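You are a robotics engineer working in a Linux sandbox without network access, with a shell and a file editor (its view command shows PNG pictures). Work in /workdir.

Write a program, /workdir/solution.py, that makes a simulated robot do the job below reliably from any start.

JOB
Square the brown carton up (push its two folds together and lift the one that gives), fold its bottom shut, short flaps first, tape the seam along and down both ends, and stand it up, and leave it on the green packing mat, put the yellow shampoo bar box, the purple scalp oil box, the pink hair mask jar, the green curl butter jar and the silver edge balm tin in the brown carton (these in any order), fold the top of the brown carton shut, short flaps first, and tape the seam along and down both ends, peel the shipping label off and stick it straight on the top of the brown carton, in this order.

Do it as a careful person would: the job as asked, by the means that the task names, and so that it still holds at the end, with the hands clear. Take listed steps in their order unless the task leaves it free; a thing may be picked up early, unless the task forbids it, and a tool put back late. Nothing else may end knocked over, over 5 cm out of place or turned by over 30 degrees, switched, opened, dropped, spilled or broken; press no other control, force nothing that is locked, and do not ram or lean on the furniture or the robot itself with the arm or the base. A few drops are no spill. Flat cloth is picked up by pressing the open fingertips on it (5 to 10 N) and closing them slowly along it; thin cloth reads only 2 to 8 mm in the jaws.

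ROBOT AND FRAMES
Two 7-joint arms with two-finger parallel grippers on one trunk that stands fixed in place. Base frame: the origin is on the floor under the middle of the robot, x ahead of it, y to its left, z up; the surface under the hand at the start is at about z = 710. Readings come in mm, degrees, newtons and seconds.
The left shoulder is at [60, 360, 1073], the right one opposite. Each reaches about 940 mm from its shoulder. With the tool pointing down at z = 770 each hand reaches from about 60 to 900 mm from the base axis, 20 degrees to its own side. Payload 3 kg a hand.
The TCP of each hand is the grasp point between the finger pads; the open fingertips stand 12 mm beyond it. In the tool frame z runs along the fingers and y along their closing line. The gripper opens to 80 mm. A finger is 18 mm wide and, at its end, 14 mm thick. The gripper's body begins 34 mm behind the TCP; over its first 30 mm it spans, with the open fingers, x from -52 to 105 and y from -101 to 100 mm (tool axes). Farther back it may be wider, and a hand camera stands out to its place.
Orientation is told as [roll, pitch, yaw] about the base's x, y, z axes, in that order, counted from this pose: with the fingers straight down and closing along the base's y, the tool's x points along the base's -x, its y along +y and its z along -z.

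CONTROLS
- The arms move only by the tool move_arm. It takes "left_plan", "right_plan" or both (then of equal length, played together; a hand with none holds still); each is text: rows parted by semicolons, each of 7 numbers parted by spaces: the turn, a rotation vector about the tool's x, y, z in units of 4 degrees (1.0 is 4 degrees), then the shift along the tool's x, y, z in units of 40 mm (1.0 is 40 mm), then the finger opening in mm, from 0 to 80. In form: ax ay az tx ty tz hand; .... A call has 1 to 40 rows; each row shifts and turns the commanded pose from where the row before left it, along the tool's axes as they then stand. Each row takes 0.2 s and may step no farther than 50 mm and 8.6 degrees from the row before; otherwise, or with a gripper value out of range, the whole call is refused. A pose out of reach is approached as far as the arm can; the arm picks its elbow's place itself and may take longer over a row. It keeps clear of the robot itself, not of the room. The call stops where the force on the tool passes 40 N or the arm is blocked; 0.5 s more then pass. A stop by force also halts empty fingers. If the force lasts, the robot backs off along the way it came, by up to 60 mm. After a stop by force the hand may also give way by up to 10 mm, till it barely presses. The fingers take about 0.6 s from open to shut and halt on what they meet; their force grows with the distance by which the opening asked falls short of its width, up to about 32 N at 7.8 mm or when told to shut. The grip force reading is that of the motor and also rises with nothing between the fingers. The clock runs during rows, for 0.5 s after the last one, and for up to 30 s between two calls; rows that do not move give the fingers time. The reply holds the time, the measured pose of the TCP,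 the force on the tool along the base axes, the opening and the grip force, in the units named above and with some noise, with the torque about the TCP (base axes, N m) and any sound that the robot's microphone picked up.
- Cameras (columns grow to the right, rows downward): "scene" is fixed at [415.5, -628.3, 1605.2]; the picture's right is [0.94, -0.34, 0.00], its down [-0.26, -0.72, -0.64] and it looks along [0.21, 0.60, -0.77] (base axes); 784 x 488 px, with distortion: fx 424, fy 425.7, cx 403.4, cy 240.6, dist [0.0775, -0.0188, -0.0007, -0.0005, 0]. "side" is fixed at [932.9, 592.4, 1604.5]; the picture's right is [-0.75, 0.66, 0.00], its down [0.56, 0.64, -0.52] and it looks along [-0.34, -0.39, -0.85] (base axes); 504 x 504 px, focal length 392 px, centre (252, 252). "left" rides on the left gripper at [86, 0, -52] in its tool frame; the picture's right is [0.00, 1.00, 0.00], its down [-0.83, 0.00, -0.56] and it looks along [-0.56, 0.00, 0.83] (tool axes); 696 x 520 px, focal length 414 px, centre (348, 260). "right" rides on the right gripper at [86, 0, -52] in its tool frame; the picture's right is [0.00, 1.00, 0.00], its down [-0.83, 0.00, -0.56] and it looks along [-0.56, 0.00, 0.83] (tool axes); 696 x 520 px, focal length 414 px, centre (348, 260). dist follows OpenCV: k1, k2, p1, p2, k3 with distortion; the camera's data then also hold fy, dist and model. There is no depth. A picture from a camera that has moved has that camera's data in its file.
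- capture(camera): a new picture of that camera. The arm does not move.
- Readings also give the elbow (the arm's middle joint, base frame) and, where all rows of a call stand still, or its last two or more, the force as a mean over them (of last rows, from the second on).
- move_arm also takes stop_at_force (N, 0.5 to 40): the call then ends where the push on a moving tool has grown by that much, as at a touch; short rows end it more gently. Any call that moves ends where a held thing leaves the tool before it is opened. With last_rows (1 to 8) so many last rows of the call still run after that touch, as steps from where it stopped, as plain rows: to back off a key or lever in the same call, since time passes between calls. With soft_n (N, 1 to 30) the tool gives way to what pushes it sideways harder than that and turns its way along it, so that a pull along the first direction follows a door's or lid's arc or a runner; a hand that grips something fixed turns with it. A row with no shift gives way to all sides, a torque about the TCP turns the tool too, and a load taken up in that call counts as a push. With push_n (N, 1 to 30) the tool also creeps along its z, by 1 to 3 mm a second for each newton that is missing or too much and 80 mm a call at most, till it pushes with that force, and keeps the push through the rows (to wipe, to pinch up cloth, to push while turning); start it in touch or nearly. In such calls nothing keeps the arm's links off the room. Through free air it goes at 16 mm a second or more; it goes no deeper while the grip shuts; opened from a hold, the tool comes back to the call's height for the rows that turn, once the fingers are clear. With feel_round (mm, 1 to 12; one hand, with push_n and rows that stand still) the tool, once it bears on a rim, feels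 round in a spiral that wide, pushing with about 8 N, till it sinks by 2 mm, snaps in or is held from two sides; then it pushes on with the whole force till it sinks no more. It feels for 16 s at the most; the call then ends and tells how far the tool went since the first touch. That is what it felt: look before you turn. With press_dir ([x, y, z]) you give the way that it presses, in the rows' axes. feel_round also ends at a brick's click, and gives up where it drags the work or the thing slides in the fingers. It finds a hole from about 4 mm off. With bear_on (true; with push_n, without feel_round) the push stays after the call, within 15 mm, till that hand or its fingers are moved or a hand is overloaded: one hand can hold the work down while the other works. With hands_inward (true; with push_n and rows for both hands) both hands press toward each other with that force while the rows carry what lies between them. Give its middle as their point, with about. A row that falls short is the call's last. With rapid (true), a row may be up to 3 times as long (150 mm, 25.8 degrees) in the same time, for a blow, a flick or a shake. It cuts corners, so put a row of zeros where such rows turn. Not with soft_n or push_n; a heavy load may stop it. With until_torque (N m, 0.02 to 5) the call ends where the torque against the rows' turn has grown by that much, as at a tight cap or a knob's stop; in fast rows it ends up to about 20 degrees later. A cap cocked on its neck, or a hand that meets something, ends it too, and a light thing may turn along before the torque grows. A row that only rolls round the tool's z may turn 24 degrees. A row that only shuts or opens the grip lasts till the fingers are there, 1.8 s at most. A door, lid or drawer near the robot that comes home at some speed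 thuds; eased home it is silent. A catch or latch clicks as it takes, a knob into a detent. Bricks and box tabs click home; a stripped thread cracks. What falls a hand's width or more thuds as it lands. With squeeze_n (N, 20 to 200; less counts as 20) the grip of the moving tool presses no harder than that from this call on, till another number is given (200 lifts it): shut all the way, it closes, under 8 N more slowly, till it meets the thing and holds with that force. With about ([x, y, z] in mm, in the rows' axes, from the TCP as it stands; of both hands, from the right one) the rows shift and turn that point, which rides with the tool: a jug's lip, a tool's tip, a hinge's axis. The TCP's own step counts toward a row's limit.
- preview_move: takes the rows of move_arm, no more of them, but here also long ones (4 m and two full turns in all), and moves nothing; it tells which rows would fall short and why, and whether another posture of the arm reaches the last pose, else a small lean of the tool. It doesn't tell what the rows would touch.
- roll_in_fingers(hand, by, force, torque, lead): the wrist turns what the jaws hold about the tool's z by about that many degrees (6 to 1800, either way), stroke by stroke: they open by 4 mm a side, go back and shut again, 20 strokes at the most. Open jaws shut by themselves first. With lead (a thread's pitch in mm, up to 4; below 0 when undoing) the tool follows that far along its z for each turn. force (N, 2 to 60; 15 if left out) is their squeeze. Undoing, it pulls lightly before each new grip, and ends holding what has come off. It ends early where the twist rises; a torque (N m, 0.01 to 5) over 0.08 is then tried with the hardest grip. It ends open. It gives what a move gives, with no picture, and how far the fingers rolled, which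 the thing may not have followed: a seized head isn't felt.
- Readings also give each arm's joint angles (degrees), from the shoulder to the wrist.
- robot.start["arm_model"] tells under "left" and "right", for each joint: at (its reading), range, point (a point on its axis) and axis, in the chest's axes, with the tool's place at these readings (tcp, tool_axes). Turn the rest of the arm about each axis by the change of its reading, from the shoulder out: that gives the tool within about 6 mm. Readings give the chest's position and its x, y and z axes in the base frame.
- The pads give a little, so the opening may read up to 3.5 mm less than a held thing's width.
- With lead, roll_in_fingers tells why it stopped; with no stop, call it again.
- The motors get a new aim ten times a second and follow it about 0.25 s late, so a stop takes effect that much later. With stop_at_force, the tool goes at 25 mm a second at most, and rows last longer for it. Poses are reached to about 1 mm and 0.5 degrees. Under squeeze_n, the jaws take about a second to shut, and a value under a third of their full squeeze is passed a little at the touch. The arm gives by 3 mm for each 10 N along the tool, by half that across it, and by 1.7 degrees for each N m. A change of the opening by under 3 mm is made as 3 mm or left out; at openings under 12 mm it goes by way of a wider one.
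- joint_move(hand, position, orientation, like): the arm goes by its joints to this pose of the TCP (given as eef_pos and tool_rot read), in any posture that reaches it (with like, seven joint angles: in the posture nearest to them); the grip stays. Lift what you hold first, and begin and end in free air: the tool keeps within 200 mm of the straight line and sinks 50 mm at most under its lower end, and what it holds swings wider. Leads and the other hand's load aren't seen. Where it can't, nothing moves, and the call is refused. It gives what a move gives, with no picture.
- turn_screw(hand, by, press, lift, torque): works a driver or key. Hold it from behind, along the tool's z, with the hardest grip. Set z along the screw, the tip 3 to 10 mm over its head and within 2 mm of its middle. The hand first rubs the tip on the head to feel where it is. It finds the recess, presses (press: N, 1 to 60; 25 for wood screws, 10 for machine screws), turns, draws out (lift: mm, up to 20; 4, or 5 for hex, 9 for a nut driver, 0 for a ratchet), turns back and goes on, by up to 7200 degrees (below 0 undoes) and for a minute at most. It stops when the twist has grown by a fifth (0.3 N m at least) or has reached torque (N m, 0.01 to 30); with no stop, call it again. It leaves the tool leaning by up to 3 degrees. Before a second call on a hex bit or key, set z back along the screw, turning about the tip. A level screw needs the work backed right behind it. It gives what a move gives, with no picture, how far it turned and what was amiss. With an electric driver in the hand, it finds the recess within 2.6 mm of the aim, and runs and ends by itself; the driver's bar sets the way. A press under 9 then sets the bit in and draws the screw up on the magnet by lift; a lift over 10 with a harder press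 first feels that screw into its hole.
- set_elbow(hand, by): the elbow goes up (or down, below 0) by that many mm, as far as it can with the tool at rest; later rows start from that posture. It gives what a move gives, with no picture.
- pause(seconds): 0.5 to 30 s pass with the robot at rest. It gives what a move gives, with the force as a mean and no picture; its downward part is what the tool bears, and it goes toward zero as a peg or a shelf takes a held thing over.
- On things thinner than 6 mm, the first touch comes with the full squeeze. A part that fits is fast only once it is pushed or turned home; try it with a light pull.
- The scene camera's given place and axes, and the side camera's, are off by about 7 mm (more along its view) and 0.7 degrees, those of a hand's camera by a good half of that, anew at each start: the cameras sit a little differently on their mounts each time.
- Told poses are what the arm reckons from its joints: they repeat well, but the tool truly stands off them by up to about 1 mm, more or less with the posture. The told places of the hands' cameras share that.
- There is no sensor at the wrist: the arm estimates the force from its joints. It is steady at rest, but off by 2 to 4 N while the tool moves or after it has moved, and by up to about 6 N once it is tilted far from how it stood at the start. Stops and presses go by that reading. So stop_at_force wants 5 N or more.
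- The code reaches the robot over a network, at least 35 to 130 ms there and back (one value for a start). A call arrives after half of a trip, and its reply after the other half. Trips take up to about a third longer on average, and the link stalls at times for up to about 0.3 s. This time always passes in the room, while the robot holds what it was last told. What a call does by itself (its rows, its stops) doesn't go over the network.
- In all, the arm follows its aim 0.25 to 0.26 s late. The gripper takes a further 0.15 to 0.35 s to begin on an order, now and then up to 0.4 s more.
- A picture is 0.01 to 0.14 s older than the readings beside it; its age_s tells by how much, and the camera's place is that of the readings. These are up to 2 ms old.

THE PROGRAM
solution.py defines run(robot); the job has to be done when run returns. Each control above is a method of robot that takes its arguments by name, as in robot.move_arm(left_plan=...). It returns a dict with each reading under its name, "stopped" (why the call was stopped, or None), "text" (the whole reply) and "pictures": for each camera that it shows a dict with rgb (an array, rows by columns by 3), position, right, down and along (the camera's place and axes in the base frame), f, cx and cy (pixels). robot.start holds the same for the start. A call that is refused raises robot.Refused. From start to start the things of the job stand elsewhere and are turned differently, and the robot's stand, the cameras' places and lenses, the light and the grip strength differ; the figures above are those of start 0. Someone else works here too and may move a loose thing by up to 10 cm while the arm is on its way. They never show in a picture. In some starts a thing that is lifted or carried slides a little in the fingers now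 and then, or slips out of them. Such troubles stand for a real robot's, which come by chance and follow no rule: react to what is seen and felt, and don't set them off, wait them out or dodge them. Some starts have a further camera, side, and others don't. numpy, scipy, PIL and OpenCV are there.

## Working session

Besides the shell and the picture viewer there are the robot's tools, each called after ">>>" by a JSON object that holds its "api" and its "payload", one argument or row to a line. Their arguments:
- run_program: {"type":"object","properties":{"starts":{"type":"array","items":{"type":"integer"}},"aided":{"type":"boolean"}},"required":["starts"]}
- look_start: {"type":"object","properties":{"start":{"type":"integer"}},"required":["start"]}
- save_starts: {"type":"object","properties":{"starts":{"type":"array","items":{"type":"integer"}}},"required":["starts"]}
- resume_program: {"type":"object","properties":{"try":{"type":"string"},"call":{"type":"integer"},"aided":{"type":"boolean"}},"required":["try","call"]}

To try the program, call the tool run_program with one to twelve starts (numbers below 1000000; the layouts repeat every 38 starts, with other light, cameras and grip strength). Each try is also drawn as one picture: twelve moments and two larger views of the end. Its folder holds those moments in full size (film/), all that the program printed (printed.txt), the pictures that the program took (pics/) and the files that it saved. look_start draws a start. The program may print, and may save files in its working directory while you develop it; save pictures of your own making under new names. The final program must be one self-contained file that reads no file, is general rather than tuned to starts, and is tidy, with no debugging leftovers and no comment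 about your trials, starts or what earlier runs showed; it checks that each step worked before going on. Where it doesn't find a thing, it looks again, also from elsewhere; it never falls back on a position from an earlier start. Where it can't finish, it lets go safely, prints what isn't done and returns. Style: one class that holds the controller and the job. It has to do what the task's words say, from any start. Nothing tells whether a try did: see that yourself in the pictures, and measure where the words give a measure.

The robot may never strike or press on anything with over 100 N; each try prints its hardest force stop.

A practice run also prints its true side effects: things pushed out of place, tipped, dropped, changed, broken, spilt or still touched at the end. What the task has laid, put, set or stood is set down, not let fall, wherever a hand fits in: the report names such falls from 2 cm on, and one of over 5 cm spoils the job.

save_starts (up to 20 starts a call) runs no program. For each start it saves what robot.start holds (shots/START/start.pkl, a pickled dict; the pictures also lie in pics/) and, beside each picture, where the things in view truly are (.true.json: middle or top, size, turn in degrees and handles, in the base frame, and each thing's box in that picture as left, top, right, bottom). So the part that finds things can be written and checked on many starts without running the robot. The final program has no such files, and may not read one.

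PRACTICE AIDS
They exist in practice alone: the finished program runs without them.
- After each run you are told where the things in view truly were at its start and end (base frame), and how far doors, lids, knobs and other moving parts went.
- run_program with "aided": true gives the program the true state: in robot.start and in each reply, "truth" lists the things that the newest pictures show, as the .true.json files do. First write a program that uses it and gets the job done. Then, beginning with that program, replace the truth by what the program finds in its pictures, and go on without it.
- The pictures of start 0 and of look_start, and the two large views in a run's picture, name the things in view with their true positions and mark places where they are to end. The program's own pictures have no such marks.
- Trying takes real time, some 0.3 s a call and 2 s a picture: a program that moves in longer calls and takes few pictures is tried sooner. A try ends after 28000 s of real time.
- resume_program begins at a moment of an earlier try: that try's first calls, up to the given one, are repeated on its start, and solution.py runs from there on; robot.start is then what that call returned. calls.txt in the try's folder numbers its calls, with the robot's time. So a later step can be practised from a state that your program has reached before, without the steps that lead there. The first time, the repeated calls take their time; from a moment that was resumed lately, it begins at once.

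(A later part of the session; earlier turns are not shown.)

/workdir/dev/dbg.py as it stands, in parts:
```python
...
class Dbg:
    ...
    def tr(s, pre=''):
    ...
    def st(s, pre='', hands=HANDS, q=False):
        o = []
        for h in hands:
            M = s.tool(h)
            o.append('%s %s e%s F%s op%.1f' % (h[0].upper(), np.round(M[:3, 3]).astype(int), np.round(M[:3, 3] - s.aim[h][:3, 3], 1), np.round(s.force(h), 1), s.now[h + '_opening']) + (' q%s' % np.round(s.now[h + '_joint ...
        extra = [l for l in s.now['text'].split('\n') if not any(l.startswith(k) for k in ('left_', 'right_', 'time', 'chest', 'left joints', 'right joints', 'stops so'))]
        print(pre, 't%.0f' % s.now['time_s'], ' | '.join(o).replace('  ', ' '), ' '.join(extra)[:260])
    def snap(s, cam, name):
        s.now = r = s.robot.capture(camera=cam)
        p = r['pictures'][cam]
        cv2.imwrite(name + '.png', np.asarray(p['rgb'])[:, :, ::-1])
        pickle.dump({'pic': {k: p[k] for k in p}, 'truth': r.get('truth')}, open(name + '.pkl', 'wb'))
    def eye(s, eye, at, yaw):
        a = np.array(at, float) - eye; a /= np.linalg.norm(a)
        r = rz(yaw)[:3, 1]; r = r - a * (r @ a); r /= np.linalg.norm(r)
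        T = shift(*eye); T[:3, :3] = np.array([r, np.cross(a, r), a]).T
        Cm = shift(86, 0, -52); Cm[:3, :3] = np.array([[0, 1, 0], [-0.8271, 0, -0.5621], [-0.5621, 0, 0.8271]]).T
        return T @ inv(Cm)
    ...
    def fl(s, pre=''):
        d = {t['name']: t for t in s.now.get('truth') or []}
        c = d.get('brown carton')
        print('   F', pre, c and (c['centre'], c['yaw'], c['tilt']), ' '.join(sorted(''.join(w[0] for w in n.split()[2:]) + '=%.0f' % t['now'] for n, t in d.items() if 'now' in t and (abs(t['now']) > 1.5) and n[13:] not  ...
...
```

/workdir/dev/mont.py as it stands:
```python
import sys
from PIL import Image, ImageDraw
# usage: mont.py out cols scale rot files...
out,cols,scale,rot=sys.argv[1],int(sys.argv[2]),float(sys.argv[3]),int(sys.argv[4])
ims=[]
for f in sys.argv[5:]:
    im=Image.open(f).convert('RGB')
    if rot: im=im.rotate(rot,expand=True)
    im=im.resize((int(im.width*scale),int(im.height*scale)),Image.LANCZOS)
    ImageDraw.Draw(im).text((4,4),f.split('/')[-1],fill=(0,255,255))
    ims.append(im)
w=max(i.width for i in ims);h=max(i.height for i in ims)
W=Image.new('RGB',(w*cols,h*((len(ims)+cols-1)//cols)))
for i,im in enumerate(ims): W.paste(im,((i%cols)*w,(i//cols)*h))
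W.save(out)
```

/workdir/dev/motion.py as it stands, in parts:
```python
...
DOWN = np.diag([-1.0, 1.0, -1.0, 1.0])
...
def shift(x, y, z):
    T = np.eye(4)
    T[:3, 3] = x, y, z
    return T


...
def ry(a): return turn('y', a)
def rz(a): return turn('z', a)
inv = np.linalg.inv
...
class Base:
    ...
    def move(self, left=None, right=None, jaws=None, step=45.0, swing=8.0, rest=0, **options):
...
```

>>> {"api": "resume_program", "payload": {
  "try": "030_start0",
  "call": 108,
  "aided": true
}}

```text
start 0: the program ran to its end; ended at 199 s after 23 calls; force stops 0; side effects: pk carton back bottom is still touched; pk carton front bottom is still touched; pk gun is still touched; picture: runs/031_start0/film.png
truly, at the start (base frame, mm): brown carton middle [675.0, 123.0, 714.0], turned -85.0 degrees; green packing mat top [660.0, 55.0, 712.0], turned -90.0 degrees; yellow shampoo bar box middle [687.0, 489.0, 725.0], turned -23.0 degrees; brown carton inside top [631.0, 119.0, 790.0], turned -85.0 degrees; purple scalp oil box middle [729.0, 384.0, 727.0], turned -65.0 degrees; pink hair mask jar middle [592.0, 341.0, 731.0], turned 34.0 degrees; green curl butter jar middle [403.0, 332.0, 731.0], turned 111.0 degrees; silver edge balm tin middle [920.0, 211.0, 724.0], turned 70.0 degrees; shipping label middle [706.0, -417.0, 785.0], turned -95.0 degrees; brown carton back bottom flap middle [600.0, -34.0, 723.0], turned to 0.0 degrees (shut 90.0, open 0.0); brown carton right bottom flap middle [607.0, -64.0, 716.0], turned to -0.0 degrees (shut 90.0, open 0.0); brown carton back wall middle [689.0, -26.0, 723.0], turned to 178.0 degrees (shut 90.0, open 0.0); brown carton front bottom flap middle [586.0, 115.0, 714.0], turned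 to 0.0 degrees (shut 90.0, open 0.0); brown carton right wall middle [692.0, -56.0, 716.0], turned to 2.0 degrees (shut 90.0, open 0.0); brown carton left bottom flap middle [588.0, 146.0, 720.0], turned to 0.0 degrees (shut 90.0, open 0.0); red tape gun middle [620.0, -250.0, 739.0], turned 0.0 degrees
truly, at the end (base frame, mm): brown carton middle [617.0, -20.0, 838.0], turned 0.0 degrees; yellow shampoo bar box middle [687.0, 489.0, 725.0], turned -23.0 degrees; brown carton inside top [616.0, 57.0, 883.0], turned 0.0 degrees; purple scalp oil box middle [729.0, 384.0, 727.0], turned -65.0 degrees; pink hair mask jar middle [592.0, 341.0, 731.0], turned 34.0 degrees; green curl butter jar middle [403.0, 332.0, 731.0], turned 111.0 degrees; silver edge balm tin middle [920.0, 211.0, 724.0], turned 70.0 degrees; shipping label middle [706.0, -417.0, 785.0], turned -95.0 degrees; brown carton left bottom flap middle [550.0, 55.0, 885.0], turned to 89.7 degrees (shut 90.0, open 0.0); brown carton left wall middle [512.0, 56.0, 838.0], turned to 87.4 degrees (shut 90.0, open 0.0); red tape gun middle [788.0, 54.0, 1031.0], turned 2.0 degrees; brown carton front bottom flap middle [616.0, 18.0, 889.0], turned to 90.0 degrees (shut 90.0, open 0.0); brown carton back bottom flap middle [622.0, 95.0, 889.0], turned to 90.0 degrees (shut 90.0, open 0.0); brown carton back wall middle [622.0, 133.0, 838.0], turned to 92.6 degrees (shut 90.0, open 0.0); brown carton right bottom flap middle [688.0, 59.0, 885.0], turned to 89.7 degrees (shut 90.0, open 0.0); brown carton left top flap middle [512.0, 56.0, 753.0], turned to 0.0 degrees (shut 90.0, open 0.0)
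truly, parts that move: brown carton back bottom flap turns from 90 (shut) to 0 (open) degrees: 0 at the start, -1.5 to 90.3 on the way, 90 at the end; brown carton right bottom flap turns from 90 (shut) to 0 (open) degrees: -0 at the start, -0 to 108.7 on the way, 89.7 at the end; brown carton back wall turns from 90 (shut) to 0 (open) degrees: 178 at the start, 91.4 to 178 on the way, 92.6 at the end; brown carton front bottom flap turns from 90 (shut) to 0 (open) degrees: 0 at the start, -1.5 to 90.3 on the way, 90 at the end; brown carton right wall turns from 90 (shut) to 0 (open) degrees: 2 at the start, 2 to 88.6 on the way, 87.6 at the end; brown carton left bottom flap turns from 90 (shut) to 0 (open) degrees: 0 at the start, 0 to 109.5 on the way, 89.7 at the end; brown carton left wall turns from 90 (shut) to 0 (open) degrees: 87.4 at the start, 87.4 to 88.6 on the way, 87.4 at the end; brown carton left top flap turns from 90 (shut) to 0 (open) degrees: 0 at the start, 0 to 0 on the way, 0 at the end
e[-1.  0.3 0.5] F[-0.8 -0.1 -0.7] op21.8 
roof 30 t177 L [539 54 932] e[-0.6 -0.6 1.4] F[2.2 0.1 3.4] op35.8 
   F  ([617.0, -19.0, 839.0], 0.0, 90) bbf=65 fbf=62 lbf=89 rbf=89 rw=88
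roof 15 t178 L [539 54 918] e[-0.3 -0.5 2.2] F[0.6 0.4 6.4] op35.6 
   F  ([617.0, -19.0, 838.0], 0.0, 90) bbf=76 fbf=75 lbf=89 rbf=89
roof 4 t179 L [539 54 908] e[-0.2 -0.4 3. ] F[1.3 1. 7.9] op35.6 
   F  ([617.0, -20.0, 838.0], 0.0, 90) bbf=85 fbf=85 ftf=2 lbf=90 rbf=90
roof -2 t180 L [539 53 903] e[-0.5 -1.1 3.9] F[-0.3 2.2 9.5] op35.0 
   F  ([617.0, -20.0, 838.0], 0.0, 90) bbf=90 fbf=90 ftf=2 lbf=90 rbf=90
up t186 L [539 53 903] e[-0.5 -1.3 3.9] F[0.2 1.1 9.2] op35.3 q[ 2 20 31 123 -15 41 43] | R [ 804 -167 1044] e[-0.8 -1.4 0.6] F[-0.8 -0.2 -5.4] op21.8 q[-13 52 20 71 77 83 60] 
near t188 L [539 53 903] e[-0.5 -1.4 3.9] F[0.5 0.1 8.2] op35.3 q[ 2 20 31 123 -15 41 43] | R [ 805  53 1018] e[ 0.6 -1.6 0. ] F[-1.3 -2.8 -7. ] op21.8 q[ 5 63 24 55 78 65 63] 
u -126 t190 L [539 53 903] e[-0.5 -1.3 3.9] F[0.3 0.8 8.8] op35.3 | R [ 781  54 1018] e[ 0.3 -0.4 0.2] F[-1.9 -0.3 -5.1] op21.8 
   F  ([617.0, -20.0, 838.0], 0.0, 90) bbf=90 fbf=90 lbf=90 rbf=90
u -121 t192 L [539 53 903] e[-0.5 -1.3 3.9] F[0.2 0.9 8.8] op35.3 | R [ 776  54 1018] e[ 0.1 -0.4 0.1] F[-1.6 -0.9 -5. ] op21.8 
   F  ([617.0, -20.0, 838.0], 0.0, 90) bbf=90 fbf=90 lbf=90 rbf=90
u -118 t193 L [539 53 903] e[-0.5 -1.3 3.9] F[0.2 1. 8.9] op35.3 | R [ 773  54 1018] e[ 0.4 -0.8 0.3] F[-1.2 -1.7 -5.3] op21.8 
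   F  ([617.0, -20.0, 838.0], 0.0, 90) bbf=90 fbf=90 lbf=90 rbf=90
u -115 t194 L [539 53 903] e[-0.5 -1.3 3.9] F[0.1 1. 8.9] op35.3 | R [ 771  53 1019] e[ 1.1 -1.3 0.6] F[ 0.1 -0.5 -4.3] op21.8 
   F  ([617.0, -20.0, 838.0], 0.0, 90) bbf=90 fbf=90 lbf=90 rbf=90
z -40 t195 L [539 53 903] e[-0.5 -1.3 3.9] F[-0.1 1.2 9.1] op35.3 | R [ 770  53 1033] e[ 0.7 -1.2 0.4] F[ 0.8 -1. -5.8] op21.8 
   F  ([617.0, -20.0, 838.0], 0.0, 90) bbf=90 fbf=90 lbf=90 rbf=90
z -20 t197 L [539 53 903] e[-0.6 -1.3 3.9] F[-0.4 1.1 9.1] op35.3 | R [ 770  54 1053] e[ 0.4 -0.9 0.3] F[ 1.2 0.6 -4.3] op21.8 
   F  ([617.0, -20.0, 838.0], 0.0, 90) bbf=90 fbf=90 lbf=90 rbf=90
z 0 t198 L [539 53 903] e[-0.6 -1.3 3.9] F[-0.3 1.2 9.3] op35.3 | R [ 770  54 1074] e[ 0.6 -0.7 1.1] F[-0.2 -0.6 -4.4] op21.8 
   F  ([617.0, -20.0, 838.0], 0.0, 90) bbf=90 fbf=90 lbf=90 rbf=90
[{'name': 'red tape gun', 'centre': [788.0, 54.0, 1031.0], 'size': [307.0, 125.0, 58.0], 'yaw': 2.0, 'tilt': 90, 'foot_top_z': [877.0, 1185.0], 'handles': [[770.0, 54.0, 1124.0]]}]
```

```bash
cd /workdir; head -16 runs/031_start0/printed.txt | cut -c1-260; cd runs/031_start0; python3 ../../dev/mont.py ../../v/m.png 3 1.3 0 s0.png s1.png s2.png
```

```text
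shut t176 R [ 577 -267 740] e[-1.  0.3 0.5] F[-0.8 -0.1 -0.7] op21.8 
roof 30 t177 L [539 54 932] e[-0.6 -0.6 1.4] F[2.2 0.1 3.4] op35.8 
   F  ([617.0, -19.0, 839.0], 0.0, 90) bbf=65 fbf=62 lbf=89 rbf=89 rw=88
roof 15 t178 L [539 54 918] e[-0.3 -0.5 2.2] F[0.6 0.4 6.4] op35.6 
   F  ([617.0, -19.0, 838.0], 0.0, 90) bbf=76 fbf=75 lbf=89 rbf=89
roof 4 t179 L [539 54 908] e[-0.2 -0.4 3. ] F[1.3 1. 7.9] op35.6 
   F  ([617.0, -20.0, 838.0], 0.0, 90) bbf=85 fbf=85 ftf=2 lbf=90 rbf=90
roof -2 t180 L [539 53 903] e[-0.5 -1.1 3.9] F[-0.3 2.2 9.5] op35.0 
   F  ([617.0, -20.0, 838.0], 0.0, 90) bbf=90 fbf=90 ftf=2 lbf=90 rbf=90
up t186 L [539 53 903] e[-0.5 -1.3 3.9] F[0.2 1.1 9.2] op35.3 q[ 2 20 31 123 -15 41 43] | R [ 804 -167 1044] e[-0.8 -1.4 0.6] F[-0.8 -0.2 -5.4] op21.8 q[-13 52 20 71 77 83 60] 
near t188 L [539 53 903] e[-0.5 -1.4 3.9] F[0.5 0.1 8.2] op35.3 q[ 2 20 31 123 -15 41 43] | R [ 805  53 1018] e[ 0.6 -1.6 0. ] F[-1.3 -2.8 -7. ] op21.8 q[ 5 63 24 55 78 65 63] 
u -126 t190 L [539 53 903] e[-0.5 -1.3 3.9] F[0.3 0.8 8.8] op35.3 | R [ 781  54 1018] e[ 0.3 -0.4 0.2] F[-1.9 -0.3 -5.1] op21.8 
   F  ([617.0, -20.0, 838.0], 0.0, 90) bbf=90 fbf=90 lbf=90 rbf=90
u -121 t192 L [539 53 903] e[-0.5 -1.3 3.9] F[0.2 0.9 8.8] op35.3 | R [ 776  54 1018] e[ 0.1 -0.4 0.1] F[-1.6 -0.9 -5. ] op21.8 
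   F  ([617.0, -20.0, 838.0], 0.0, 90) bbf=90 fbf=90 lbf=90 rbf=90
u -118 t193 L [539 53 903] e[-0.5 -1.3 3.9] F[0.2 1. 8.9] op35.3 | R [ 773  54 1018] e[ 0.4 -0.8 0.3] F[-1.2 -1.7 -5.3] op21.8 
```

View /workdir/v/m.png

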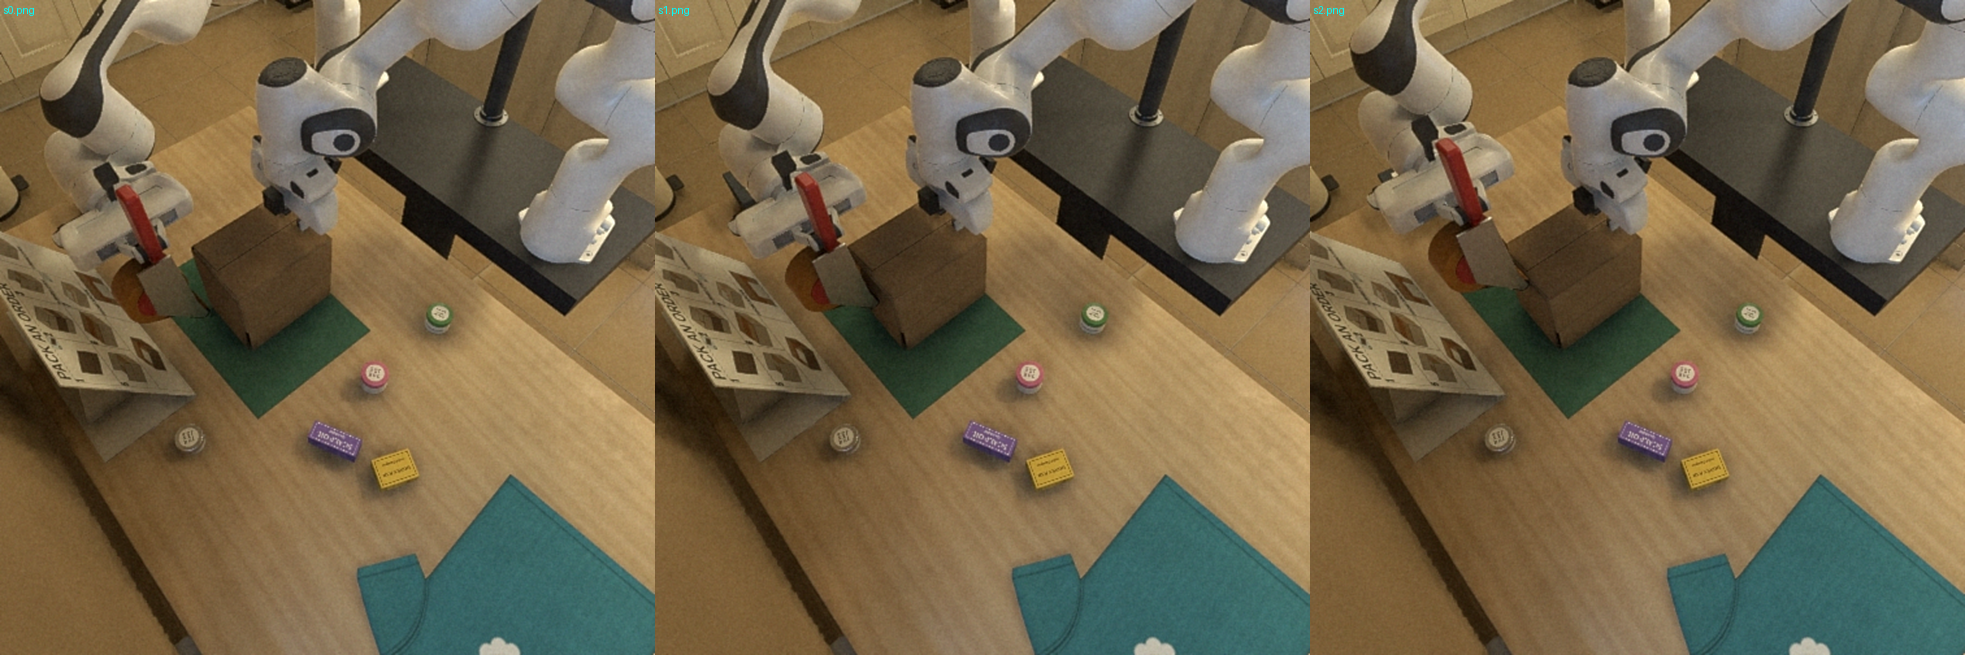

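```bash
cd /workdir; tail -16 runs/031_start0/calls.txt | tr '\n' ';'
cat > dev/e25.py <<'EOF'
class X(Base, Dbg): pass
def run(robot):
    b = X(robot)
    b.jaws = {'left': 36, 'right': 0}
    grip = shift(-42, -17, 0) @ DOWN
    roller = shift(142, -52, 0)
    C = shift(619, 57, 889) @ rz(180)
    def roof(z): return C @ shift(80, 3, z + 12) @ rz(180) @ DOWN
    b.aim['left'] = shift(619.5, 54.5, 889) @ rz(180) @ shift(80, 0, 10) @ rz(180) @ DOWN
    b.move(roof(-8), step=12); b.st('roof', ['left'])
    UP = np.eye(4); UP[:3, :3] = np.array([[0, 0, -1], [-1, 0, 0], [0, 1, 0]]).T
    def gun(u, z, lean):
        return C @ shift(u, 0, z) @ UP @ rz(lean) @ inv(roller) @ grip
    def go(u, z, lean=0, step=8):
        b.move(right=gun(u, z, lean), step=step, rest=2); b.st('u %d z %d' % (u, z)); b.fl(); print('    M', b.now['right_moment'])
    for u in (-126, -115, -110, -106): go(u, -55)
    for z in (-30, 0): go(-106, z)
    go(-102, 6); go(-95, 9); go(-80, 9); b.snap('side', 's2'); go(-50, 9); go(-20, 9);
    b.snap('side', 's3'); b.snap('right', 'r3'); b.snap('left', 'l3'); b.snap('scene', 'c3')
    print([t for t in b.now['truth'] if 'tape' in t['name']])
EOF
cat dev/motion.py dev/dbg.py dev/e25.py > solution.py
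```

```text
116 179.9 s move_arm;117 182.2 s move_arm;118 185.9 s move_arm;119 188.4 s move_arm;120 188.5 s capture;121 188.7 s capture;122 190.3 s move_arm;123 191.5 s move_arm;124 192.7 s move_arm;125 194.0 s move_arm;126 194.1 s capture;127 195.4 s move_arm;128 196.8 s move_arm;129 198.2 s move_arm;130 198.3 s capture;131 198.5 s capture;
```

>>> {"api": "resume_program", "payload": {
  "try": "031_start0",
  "call": 121,
  "aided": true
}}

```text
start 0: the program ran to its end; ended at 207 s after 17 calls; force stops 0; side effects: pk carton back bottom is still touched; pk carton front bottom is still touched; pk gun is still touched; picture: runs/032_start0/film.png
truly, at the start (base frame, mm): brown carton middle [675.0, 123.0, 714.0], turned -85.0 degrees; green packing mat top [660.0, 55.0, 712.0], turned -90.0 degrees; yellow shampoo bar box middle [687.0, 489.0, 725.0], turned -23.0 degrees; brown carton inside top [631.0, 119.0, 790.0], turned -85.0 degrees; purple scalp oil box middle [729.0, 384.0, 727.0], turned -65.0 degrees; pink hair mask jar middle [592.0, 341.0, 731.0], turned 34.0 degrees; green curl butter jar middle [403.0, 332.0, 731.0], turned 111.0 degrees; silver edge balm tin middle [920.0, 211.0, 724.0], turned 70.0 degrees; shipping label middle [706.0, -417.0, 785.0], turned -95.0 degrees; brown carton back bottom flap middle [600.0, -34.0, 723.0], turned to 0.0 degrees (shut 90.0, open 0.0); brown carton right bottom flap middle [607.0, -64.0, 716.0], turned to -0.0 degrees (shut 90.0, open 0.0); brown carton back wall middle [689.0, -26.0, 723.0], turned to 178.0 degrees (shut 90.0, open 0.0); brown carton front bottom flap middle [586.0, 115.0, 714.0], turned to 0.0 degrees (shut 90.0, open 0.0); brown carton right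 wall middle [692.0, -56.0, 716.0], turned to 2.0 degrees (shut 90.0, open 0.0); brown carton left bottom flap middle [588.0, 146.0, 720.0], turned to 0.0 degrees (shut 90.0, open 0.0); red tape gun middle [620.0, -250.0, 739.0], turned 0.0 degrees
truly, at the end (base frame, mm): brown carton middle [617.0, -22.0, 838.0], turned 1.0 degrees; yellow shampoo bar box middle [687.0, 489.0, 725.0], turned -23.0 degrees; brown carton inside top [616.0, 55.0, 883.0], turned 1.0 degrees; purple scalp oil box middle [729.0, 384.0, 727.0], turned -65.0 degrees; pink hair mask jar middle [592.0, 341.0, 731.0], turned 34.0 degrees; green curl butter jar middle [403.0, 332.0, 731.0], turned 111.0 degrees; silver edge balm tin middle [920.0, 211.0, 724.0], turned 70.0 degrees; shipping label middle [706.0, -417.0, 785.0], turned -95.0 degrees; brown carton left bottom flap middle [551.0, 53.0, 885.0], turned to 90.0 degrees (shut 90.0, open 0.0); brown carton left wall middle [512.0, 54.0, 838.0], turned to 87.4 degrees (shut 90.0, open 0.0); red tape gun middle [708.0, 58.0, 1052.0], turned 0.0 degrees; brown carton front bottom flap middle [616.0, 16.0, 889.0], turned to 90.3 degrees (shut 90.0, open 0.0); brown carton back bottom flap middle [622.0, 94.0, 889.0], turned to 90.3 degrees (shut 90.0, open 0.0); brown carton back wall middle [622.0, 132.0, 838.0], turned to 92.6 degrees (shut 90.0, open 0.0); brown carton right bottom flap middle [688.0, 57.0, 885.0], turned to 90.0 degrees (shut 90.0, open 0.0); brown carton left top flap middle [512.0, 54.0, 753.0], turned to 0.0 degrees (shut 90.0, open 0.0)
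truly, parts that move: brown carton back bottom flap turns from 90 (shut) to 0 (open) degrees: 0 at the start, 0 to 90.3 on the way, 90.3 at the end; brown carton right bottom flap turns from 90 (shut) to 0 (open) degrees: -0 at the start, -0 to 90 on the way, 90 at the end; brown carton back wall turns from 90 (shut) to 0 (open) degrees: 178 at the start, 92.4 to 178 on the way, 92.6 at the end; brown carton front bottom flap turns from 90 (shut) to 0 (open) degrees: 0 at the start, 0 to 90.3 on the way, 90.3 at the end; brown carton right wall turns from 90 (shut) to 0 (open) degrees: 2 at the start, 2 to 87.6 on the way, 87.4 at the end; brown carton left bottom flap turns from 90 (shut) to 0 (open) degrees: 0 at the start, 0 to 90 on the way, 90 at the end; brown carton left wall turns from 90 (shut) to 0 (open) degrees: 87.6 at the start, 87.4 to 87.6 on the way, 87.4 at the end; brown carton front top flap turns from 90 (shut) to 0 (open) degrees: 2 at the start, 1.5 to 3.3 on the way, 3.2 at the end
19.8] op35.3 | R [ 770  56 1019] e[ 1.1 -0.6 1.1] F[ 1.1 -0.6 -4.2] op21.8 
   F  ([617.0, -22.0, 838.0], 0.0, 90) bbf=90 fbf=90 ftf=3 lbf=90 rbf=90 rw=87
    M [0.05, -0.3, -0.24]
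u -110 z -55 t194 L [539 52 902] e[ 0.1 -2.4 9.5] F[-2.9 2.3 19.9] op35.3 | R [ 766  56 1019] e[ 1.9 -1.  1. ] F[ 2.6 0.3 -4.2] op22.1 
   F  ([617.0, -22.0, 838.0], 0.0, 90) bbf=90 fbf=90 ftf=3 lbf=90 rbf=90 rw=87
    M [0.05, -0.77, -0.39]
u -106 z -55 t195 L [539 52 902] e[ 0.1 -2.5 9.5] F[-3.  2.3 19.9] op35.3 | R [ 762  56 1019] e[ 2.5 -1.4 1.3] F[ 3.7 0.7 -5. ] op22.1 
   F  ([617.0, -22.0, 838.0], 0.0, 90) bbf=90 fbf=90 ftf=3 lbf=90 rbf=90 rw=87
    M [0.12, -0.8, -0.28]
u -106 z -30 t197 L [539 52 902] e[ 0. -2.5 9.5] F[-3.  2.2 20. ] op35.3 | R [ 762  56 1044] e[ 1.8 -1.3 1.2] F[ 4. -0.4 -4.8] op22.4 heard: rip
   F  ([617.0, -22.0, 838.0], 0.0, 90) bbf=90 fbf=90 ftf=3 lbf=90 rbf=90
    M [0.08, -0.84, -0.32]
u -106 z 0 t199 L [539 52 902] e[ 0. -2.5 9.5] F[-3.  2.5 19.7] op35.3 | R [ 762  56 1074] e[ 1.5 -1.2 1.2] F[ 3.8 -1.6 -3.1] op22.4 heard: rip
   F  ([617.0, -22.0, 838.0], 1.0, 90) bbf=90 fbf=90 ftf=3 lbf=90 rbf=90
    M [0.04, -0.77, -0.37]
u -102 z 6 t200 L [539 52 902] e[ 0.1 -2.5 9.5] F[-2.8 2.3 19.8] op35.3 | R [ 758  57 1081] e[ 1.6 -0.3 2.3] F[ 3.6 0.1 -2.1] op22.4 heard: rip
   F  ([617.0, -22.0, 838.0], 1.0, 90) bbf=90 fbf=90 ftf=3 lbf=90 rbf=90
    M [0.26, -0.67, -0.19]
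u -95 z 9 t201 L [539 52 902] e[ 0.1 -2.5 9.5] F[-2.7 2.2 19.6] op35.3 | R [ 752  56 1085] e[ 2.5 -1.5 3.1] F[ 3.3 0.3 -2.8] op22.7 
   F  ([617.0, -22.0, 838.0], 1.0, 90) bbf=90 fbf=90 ftf=3 lbf=90 rbf=90
    M [0.44, -0.79, -0.38]
u -80 z 9 t203 L [539 52 902] e[ 0.1 -2.5 9.5] F[-2.6 2.2 19.6] op35.3 | R [ 737  56 1087] e[ 2.9 -1.3 5. ] F[ 6.8 -1.4 1.4] op23.8 
   F  ([617.0, -22.0, 838.0], 1.0, 90) bbf=90 fbf=90 ftf=3 lbf=90 rbf=90
    M [0.18, -1.02, -0.08]
u -50 z 9 t205 L [539 52 902] e[ 0. -2.5 9.5] F[-3.  2.2 19.7] op35.3 | R [ 707  56 1085] e[ 3.2 -1.5 3.2] F[ 6.3 0.1 -0.5] op27.4 
   F  ([617.0, -22.0, 838.0], 1.0, 90) bbf=90 fbf=90 ftf=3 lbf=90 rbf=90
    M [0.21, -1.37, -0.17]
u -20 z 9 t207 L [539 52 902] e[ 0.1 -2.4 9.5] F[-1.6 2. 19.1] op35.3 | R [ 675  58 1091] e[0. 0. 0.] F[0.2 0. 9.7] op29.4 
   F  ([617.0, -22.0, 838.0], 1.0, 90) bbf=90 fbf=90 ftf=3 lbf=90 rbf=90
    M [0.31, -0.66, -0.21]
[{'name': 'red tape gun', 'centre': [708.0, 58.0, 1052.0], 'size': [307.0, 125.0, 58.0], 'yaw': 0.0, 'tilt': 90, 'foot_top_z': [887.0, 1218.0], 'handles': [[659.0, 58.0, 1134.0]]}]
```

```bash
cd /workdir; head -10 runs/032_start0/printed.txt | cut -c1-260; cd runs/032_start0; python3 ../../dev/mont.py ../../v/m.png 2 1.3 0 s3.png r3.png l3.png c3.png
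```

```text
roof t190 L [539 52 902] e[ 0.1 -2.2 9.5] F[-2.6 2.8 19.7] op35.3 
u -126 z -55 t191 L [539 52 902] e[ 0.1 -2.4 9.5] F[-2.6 2.3 19.6] op35.3 | R [ 780  57 1018] e[ 0.3 -0.1 0.4] F[-2. -0.9 -7.5] op21.8 
   F  ([617.0, -22.0, 838.0], 0.0, 90) bbf=90 fbf=90 ftf=3 lbf=90 rbf=90 rw=87
    M [0.39, 0.2, -0.1]
u -115 z -55 t193 L [539 52 902] e[ 0.1 -2.4 9.5] F[-2.7 2.4 19.8] op35.3 | R [ 770  56 1019] e[ 1.1 -0.6 1.1] F[ 1.1 -0.6 -4.2] op21.8 
   F  ([617.0, -22.0, 838.0], 0.0, 90) bbf=90 fbf=90 ftf=3 lbf=90 rbf=90 rw=87
    M [0.05, -0.3, -0.24]
u -110 z -55 t194 L [539 52 902] e[ 0.1 -2.4 9.5] F[-2.9 2.3 19.9] op35.3 | R [ 766  56 1019] e[ 1.9 -1.  1. ] F[ 2.6 0.3 -4.2] op22.1 
   F  ([617.0, -22.0, 838.0], 0.0, 90) bbf=90 fbf=90 ftf=3 lbf=90 rbf=90 rw=87
    M [0.05, -0.77, -0.39]
```

View /workdir/v/m.png

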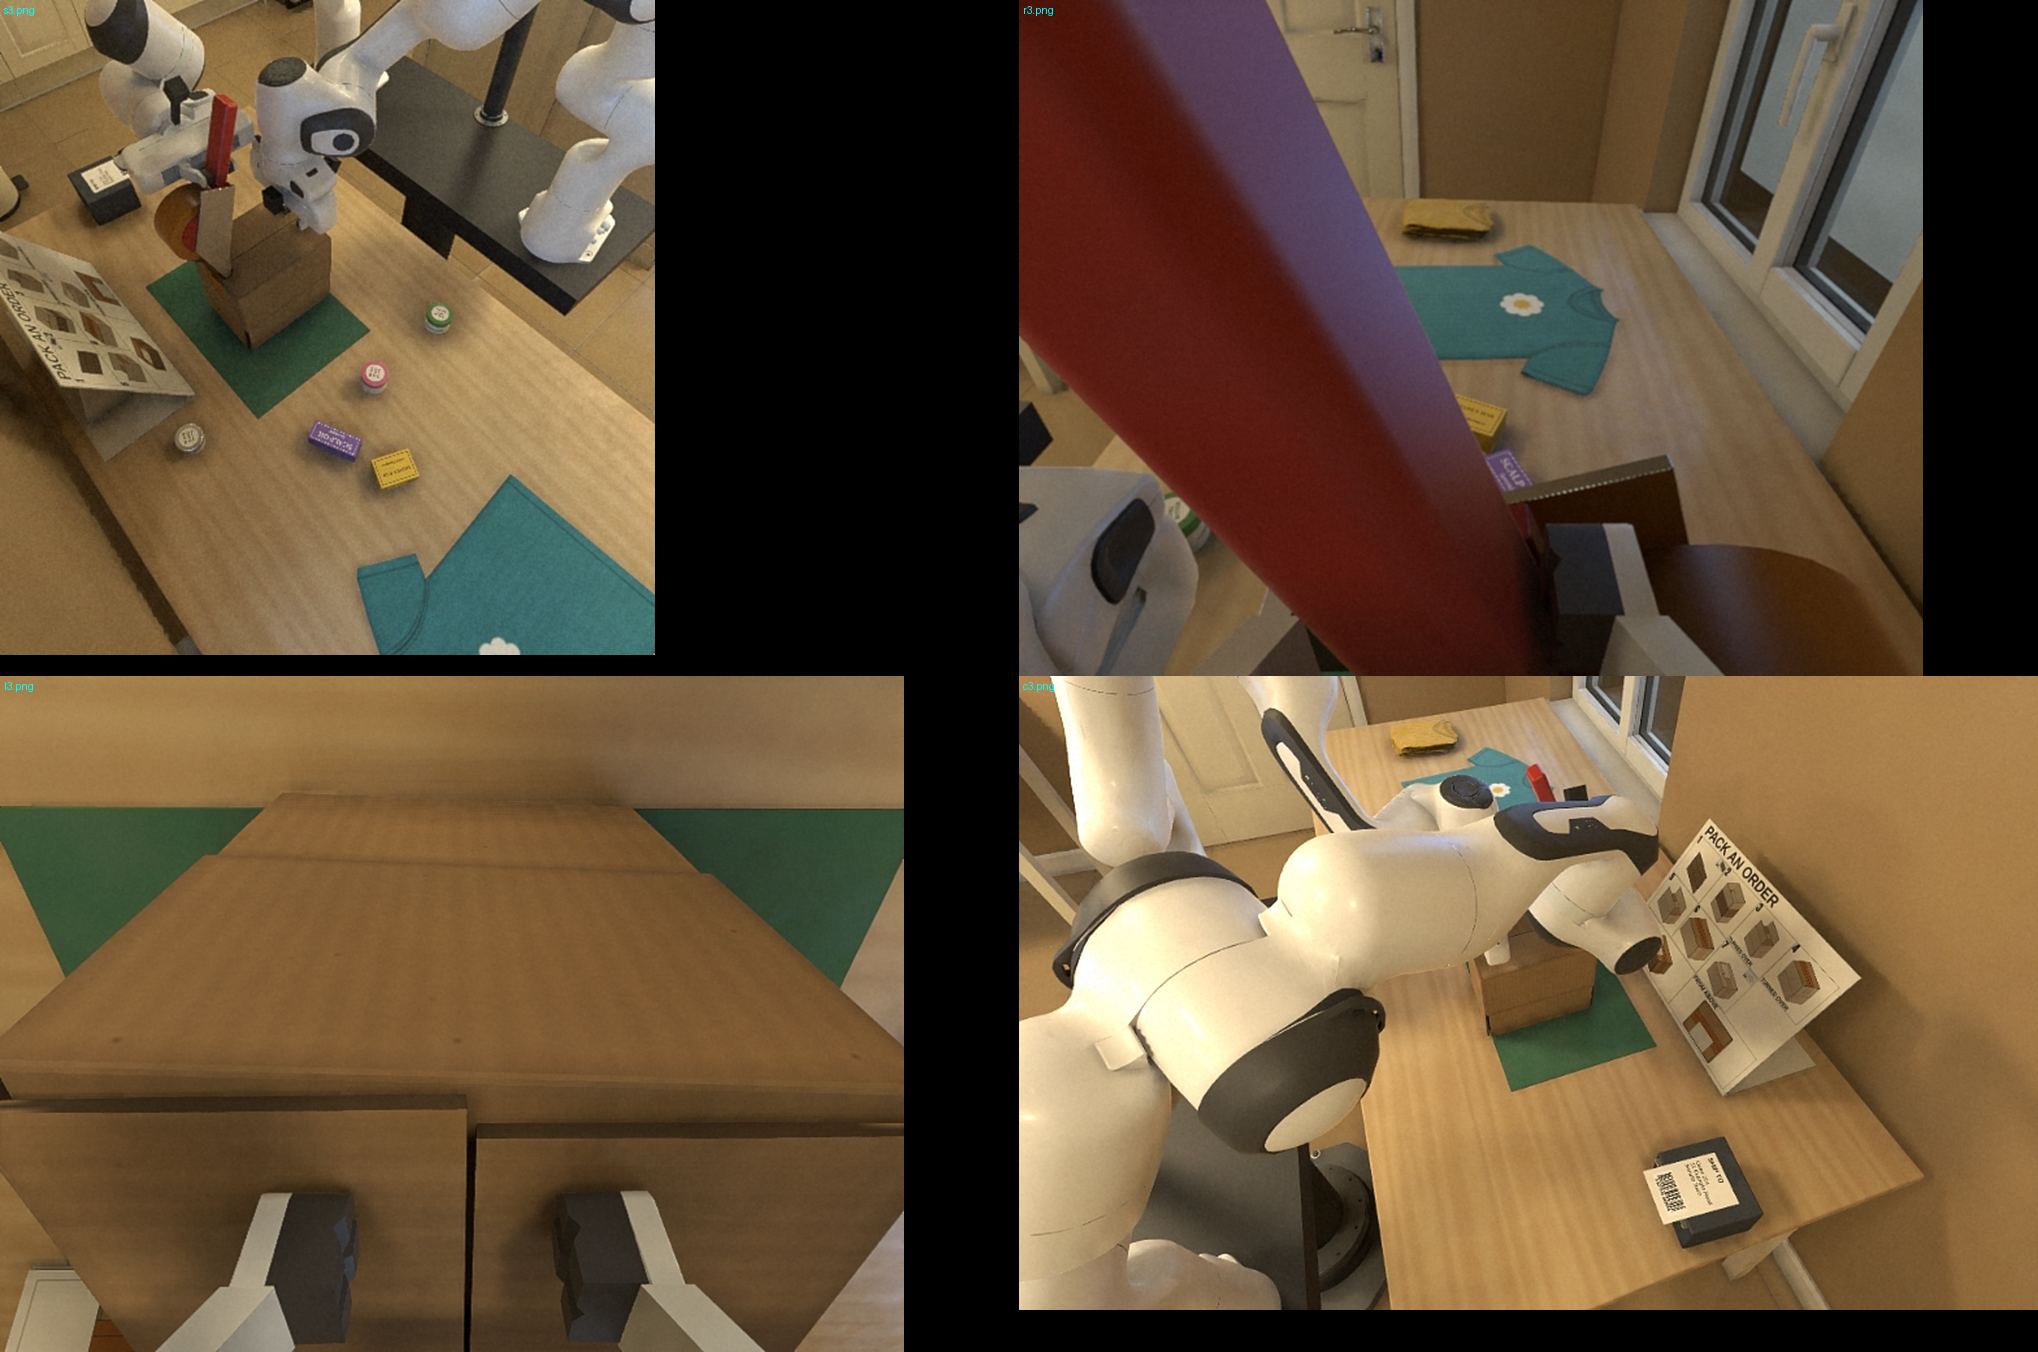

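```bash
cd /workdir
cat > dev/e26.py <<'EOF'
class X(Base, Dbg): pass
def run(robot):
    b = X(robot)
    b.jaws = {'left': 36, 'right': 0}
    grip = shift(-42, -17, 0) @ DOWN
    roller = shift(142, -52, 0)
    C = shift(619, 55, 889) @ rz(180)
    def roof(z, tilt=25): return C @ shift(89, 0, z) @ ry(tilt) @ shift(-9, 0, 12) @ rz(180) @ DOWN
    b.aim['left'] = shift(619.5, 54.5, 889) @ rz(180) @ shift(80, 0, 10) @ rz(180) @ DOWN
    b.move(roof(-7), step=12, swing=5); b.st('roof', ['left'], q=True)
    UP = np.eye(4); UP[:3, :3] = np.array([[0, 0, -1], [-1, 0, 0], [0, 1, 0]]).T
    def gun(u, z, lean):
        return C @ shift(u, 0, z) @ UP @ rz(lean) @ inv(roller) @ grip
    def go(u, z, lean=0, step=8):
        b.move(right=gun(u, z, lean), step=step, rest=2); b.st('u %d z %d' % (u, z), ['right']); print('    M', b.now['right_moment'], b.now['left_force'])
    go(-126, -60); go(-115, -60); go(-115, -52); go(-112, -52); go(-112, -44); go(-109, -44); go(-109, -36); go(-106, -36); go(-106, -20); go(-106, 0); go(-106, 13)
    go(-96, 13); go(-90, 11); go(-70, 11); go(-50, 10); go(-30, 9); go(0, 9); b.fl(); b.tr()
    b.snap('side', 's3')
    for z in (0, 6, 14, 40):
        b.move(roof(z), step=8); b.st('lift %d' % z); b.fl()
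    b.move(b.eye([560, 200, 1020], [650, 55, 880], -70)); b.snap('left', 'l3'); b.fl()
    print([t for t in b.now['truth'] if 'tape' in t['name']])
EOF
cat dev/motion.py dev/dbg.py dev/e26.py > solution.py
```

```text
(no output)
```

>>> {"api": "resume_program", "payload": {
  "try": "031_start0",
  "call": 121,
  "aided": true
}}

```text
start 0: the program ran to its end; ended at 221 s after 25 calls; force stops 0; side effects: pk gun is still touched; picture: runs/033_start0/film.png
truly, at the start (base frame, mm): brown carton middle [675.0, 123.0, 714.0], turned -85.0 degrees; green packing mat top [660.0, 55.0, 712.0], turned -90.0 degrees; yellow shampoo bar box middle [687.0, 489.0, 725.0], turned -23.0 degrees; brown carton inside top [631.0, 119.0, 790.0], turned -85.0 degrees; purple scalp oil box middle [729.0, 384.0, 727.0], turned -65.0 degrees; pink hair mask jar middle [592.0, 341.0, 731.0], turned 34.0 degrees; green curl butter jar middle [403.0, 332.0, 731.0], turned 111.0 degrees; silver edge balm tin middle [920.0, 211.0, 724.0], turned 70.0 degrees; shipping label middle [706.0, -417.0, 785.0], turned -95.0 degrees; brown carton back bottom flap middle [600.0, -34.0, 723.0], turned to 0.0 degrees (shut 90.0, open 0.0); brown carton right bottom flap middle [607.0, -64.0, 716.0], turned to -0.0 degrees (shut 90.0, open 0.0); brown carton back wall middle [689.0, -26.0, 723.0], turned to 178.0 degrees (shut 90.0, open 0.0); brown carton front bottom flap middle [586.0, 115.0, 714.0], turned to 0.0 degrees (shut 90.0, open 0.0); brown carton right wall middle [692.0, -56.0, 716.0], turned to 2.0 degrees (shut 90.0, open 0.0); brown carton left bottom flap middle [588.0, 146.0, 720.0], turned to 0.0 degrees (shut 90.0, open 0.0); red tape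 gun middle [620.0, -250.0, 739.0], turned 0.0 degrees
truly, at the end (base frame, mm): brown carton middle [617.0, -20.0, 838.0], turned 0.0 degrees; yellow shampoo bar box middle [687.0, 489.0, 725.0], turned -23.0 degrees; brown carton inside top [616.0, 57.0, 883.0], turned 0.0 degrees; purple scalp oil box middle [729.0, 384.0, 727.0], turned -65.0 degrees; pink hair mask jar middle [592.0, 341.0, 731.0], turned 34.0 degrees; green curl butter jar middle [403.0, 332.0, 731.0], turned 111.0 degrees; silver edge balm tin middle [920.0, 211.0, 724.0], turned 70.0 degrees; shipping label middle [706.0, -417.0, 785.0], turned -95.0 degrees; red tape gun middle [672.0, 56.0, 1044.0], turned 146.0 degrees; brown carton back bottom flap middle [622.0, 96.0, 889.0], turned to 90.3 degrees (shut 90.0, open 0.0); brown carton left bottom flap middle [551.0, 55.0, 885.0], turned to 90.0 degrees (shut 90.0, open 0.0); brown carton front bottom flap middle [616.0, 18.0, 889.0], turned to 90.3 degrees (shut 90.0, open 0.0); brown carton right bottom flap middle [688.0, 59.0, 885.0], turned to 90.0 degrees (shut 90.0, open 0.0); brown carton back wall middle [622.0, 134.0, 838.0], turned to 92.6 degrees (shut 90.0, open 0.0); brown carton left wall middle [512.0, 56.0, 838.0], turned to 87.4 degrees (shut 90.0, open 0.0); brown carton right wall middle [726.0, 58.0, 838.0], turned to 87.4 degrees (shut 90.0, open 0.0)
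truly, parts that move: brown carton back bottom flap turns from 90 (shut) to 0 (open) degrees: 0 at the start, 0 to 90.3 on the way, 90.3 at the end; brown carton right bottom flap turns from 90 (shut) to 0 (open) degrees: -0 at the start, -0 to 90 on the way, 90 at the end; brown carton back wall turns from 90 (shut) to 0 (open) degrees: 178 at the start, 92.5 to 178 on the way, 92.6 at the end; brown carton front bottom flap turns from 90 (shut) to 0 (open) degrees: 0 at the start, 0 to 90.3 on the way, 90.3 at the end; brown carton right wall turns from 90 (shut) to 0 (open) degrees: 2 at the start, 2 to 87.4 on the way, 87.4 at the end; brown carton left bottom flap turns from 90 (shut) to 0 (open) degrees: 0 at the start, 0 to 90 on the way, 90 at the end; brown carton left wall turns from 90 (shut) to 0 (open) degrees: 87.4 at the start, 87.4 to 87.5 on the way, 87.4 at the end; brown carton left top flap turns from 90 (shut) to 0 (open) degrees: 0 at the start, 0 to 0 on the way, 0 at the end
-106 z -36 t201 R [ 762  54 1038] e[ 2.4 -1.3 1.5] F[ 4.3 -0.2 -5.9] op22.1 
    M [0.37, -0.91, -0.27] [-2.4, 0.9, 18.5]
u -106 z -20 t202 R [ 762  54 1054] e[ 2.5 -1.1 1. ] F[ 3.5 -2.2 -5.5] op22.4 
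    M [-0.02, -0.7, -0.31] [-3.2, 1.1, 18.7]
u -106 z 0 t204 R [ 762  54 1074] e[ 2.2 -1.1 1.5] F[ 4.3 0.8 -3.5] op22.4 heard: rip
    M [0.0, -0.74, -0.19] [-3.2, 0.9, 18.5]
u -106 z 13 t205 R [ 760  55 1087] e[0.3 0.1 0.9] F[-1.9 -0.9 -4. ] op21.8 
    M [0.26, 0.13, -0.25] [1.0, 0.0, 16.5]
u -96 z 13 t207 R [ 750  55 1088] e[ 0.4 -0.3 1.5] F[-1.9 1.2 -3. ] op21.8 heard: rip
    M [0.37, 0.17, -0.24] [1.0, 0.0, 16.5]
u -90 z 11 t208 R [ 744  54 1087] e[ 0.5 -0.5 3. ] F[-1.4 -0.3 2.2] op21.8 
    M [0.2, 0.16, -0.25] [1.3, -0.1, 16.3]
u -70 z 11 t210 R [ 724  55 1087] e[0.3 0. 3.3] F[-0.6 0.7 2.6] op21.8 heard: rip
    M [0.3, 0.22, -0.19] [1.3, -0.1, 16.4]
u -50 z 10 t211 R [ 705  56 1087] e[0.7 0.6 4.2] F[-1.6 0.8 6.8] op21.8 heard: rip
    M [0.06, 0.34, -0.37] [1.4, -0.1, 16.3]
u -30 z 9 t213 R [ 685  55 1087] e[0.7 0.4 5.4] F[-2.4 0.5 7.7] op21.8 heard: rip
    M [0.19, 0.32, -0.47] [1.4, 0.0, 16.2]
u 0 z 9 t215 R [ 655  56 1087] e[0.6 0.5 5.2] F[-0.7 1.5 7.1] op21.8 heard: rip
    M [0.24, 0.35, -0.13] [1.3, 0.1, 16.2]
   F  ([617.0, -20.0, 838.0], 0.0, 90) bbf=90 fbf=90 lbf=90 rbf=90
   T  C[617.0, -20.0, 838.0] y0.0 t90 G[672.0, 56.0, 1044.0] y134.0 t90 bbf=90.3 bw=92.6 fbf=90.3 lbf=90.0 ltf=0.0 lw=87.4 rbf=90.0
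lift 0 t216 L [533 54 905] e[-0.3 -1.1 1.5] F[ 1.3 -1.8 2.6] op35.8 | R [ 655  56 1087] e[0.8 0.7 5.2] F[-0.6 1.9 7.6] op21.8 
   F  ([617.0, -20.0, 838.0], 0.0, 90) bbf=90 fbf=90 ftf=2 lbf=90 rbf=90
lift 6 t216 L [532 55 910] e[-1.  0.2 -0.2] F[-1.3 0.1 0.2] op35.8 | R [ 655  56 1087] e[0.8 0.7 5.2] F[-0.4 1.7 7. ] op21.8 
   F  ([617.0, -20.0, 838.0], 0.0, 90) bbf=90 fbf=90 ftf=2 lbf=90 rbf=90
lift 14 t217 L [532 55 917] e[-1.2 -0.3 -0.3] F[-0.6 1.6 -0.5] op35.8 | R [ 655  56 1087] e[0.9 0.7 5.2] F[-0.3 1.5 7.5] op21.8 
   F  ([617.0, -20.0, 838.0], 0.0, 90) bbf=90 fbf=90 ftf=2 lbf=90 rbf=90
lift 40 t219 L [532 54 944] e[-1.1 -0.9 0.2] F[-0.8 1.9 -1.2] op35.8 | R [ 655  56 1087] e[0.8 0.7 5.2] F[-0.5 1.5 7.3] op21.8 
   F  ([617.0, -20.0, 838.0], 0.0, 90) bbf=90 fbf=90 lbf=90 rbf=90 rw=87
   F  ([617.0, -20.0, 838.0], 0.0, 90) bbf=90 fbf=90 lbf=90 rbf=90 rw=87
[{'name': 'red tape gun', 'centre': [672.0, 56.0, 1044.0], 'size': [307.0, 125.0, 58.0], 'yaw': 148.0, 'tilt': 90, 'foot_top_z': [890.0, 1197.0], 'handles': [[655.0, 56.0, 1137.0]]}]
```

```bash
cd /workdir; head -22 runs/033_start0/printed.txt | cut -c1-260; cd runs/033_start0; python3 ../../dev/mont.py ../../v/m.png 2 1.3 0 s3.png l3.png
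```

```text
roof t190 L [533 53 905] e[ 0. -1.7 8.3] F[-0.8 0. 17.9] op35.6 q[ 17 14 14 133 -56 19 82] 
u -126 z -60 t192 R [ 781  55 1014] e[0.7 0.1 0.7] F[-1.7 -0.2 -6.1] op21.8 
    M [0.33, 0.11, -0.12] [-0.7, 0.2, 18.0]
u -115 z -60 t194 R [ 770  54 1014] e[ 1.3 -0.8 0.6] F[ 1.2 -0.4 -5.6] op21.8 
    M [0.25, -0.32, -0.17] [-0.9, 0.3, 18.4]
u -115 z -52 t195 R [ 770  55 1022] e[ 1.2 -0.2 0.8] F[ 1.4 -1.3 -4.1] op21.8 
    M [0.04, -0.4, -0.19] [-0.3, 0.4, 18.0]
u -112 z -52 t196 R [ 768  54 1022] e[ 2. -1.2 1.5] F[ 2.6 0.1 -1.9] op21.8 
    M [-0.1, -0.64, -0.22] [-1.2, 0.7, 18.3]
u -112 z -44 t197 R [ 768  54 1030] e[ 2.3 -1.3 0.9] F[ 3.4 -0.7 -3.7] op21.8 heard: rip
    M [0.03, -0.57, -0.12] [-1.5, 0.7, 18.0]
u -109 z -44 t198 R [ 766  54 1030] e[ 2.7 -1.2 1.5] F[ 5.2 -0.9 -4. ] op22.1 
    M [0.18, -0.87, -0.1] [-2.0, 0.8, 18.4]
u -109 z -36 t200 R [ 766  54 1038] e[ 2.5 -0.9 0.8] F[ 3.7 0.7 -5.9] op22.1 heard: rip
    M [0.28, -0.77, -0.24] [-2.3, 0.8, 18.5]
u -106 z -36 t201 R [ 762  54 1038] e[ 2.4 -1.3 1.5] F[ 4.3 -0.2 -5.9] op22.1 
    M [0.37, -0.91, -0.27] [-2.4, 0.9, 18.5]
u -106 z -20 t202 R [ 762  54 1054] e[ 2.5 -1.1 1. ] F[ 3.5 -2.2 -5.5] op22.4 
    M [-0.02, -0.7, -0.31] [-3.2, 1.1, 18.7]
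u -106 z 0 t204 R [ 762  54 1074] e[ 2.2 -1.1 1.5] F[ 4.3 0.8 -3.5] op22.4 heard: rip
    M [0.0, -0.74, -0.19] [-3.2, 0.9, 18.5]
u -106 z 13 t205 R [ 760  55 1087] e[0.3 0.1 0.9] F[-1.9 -0.9 -4. ] op21.8 
```

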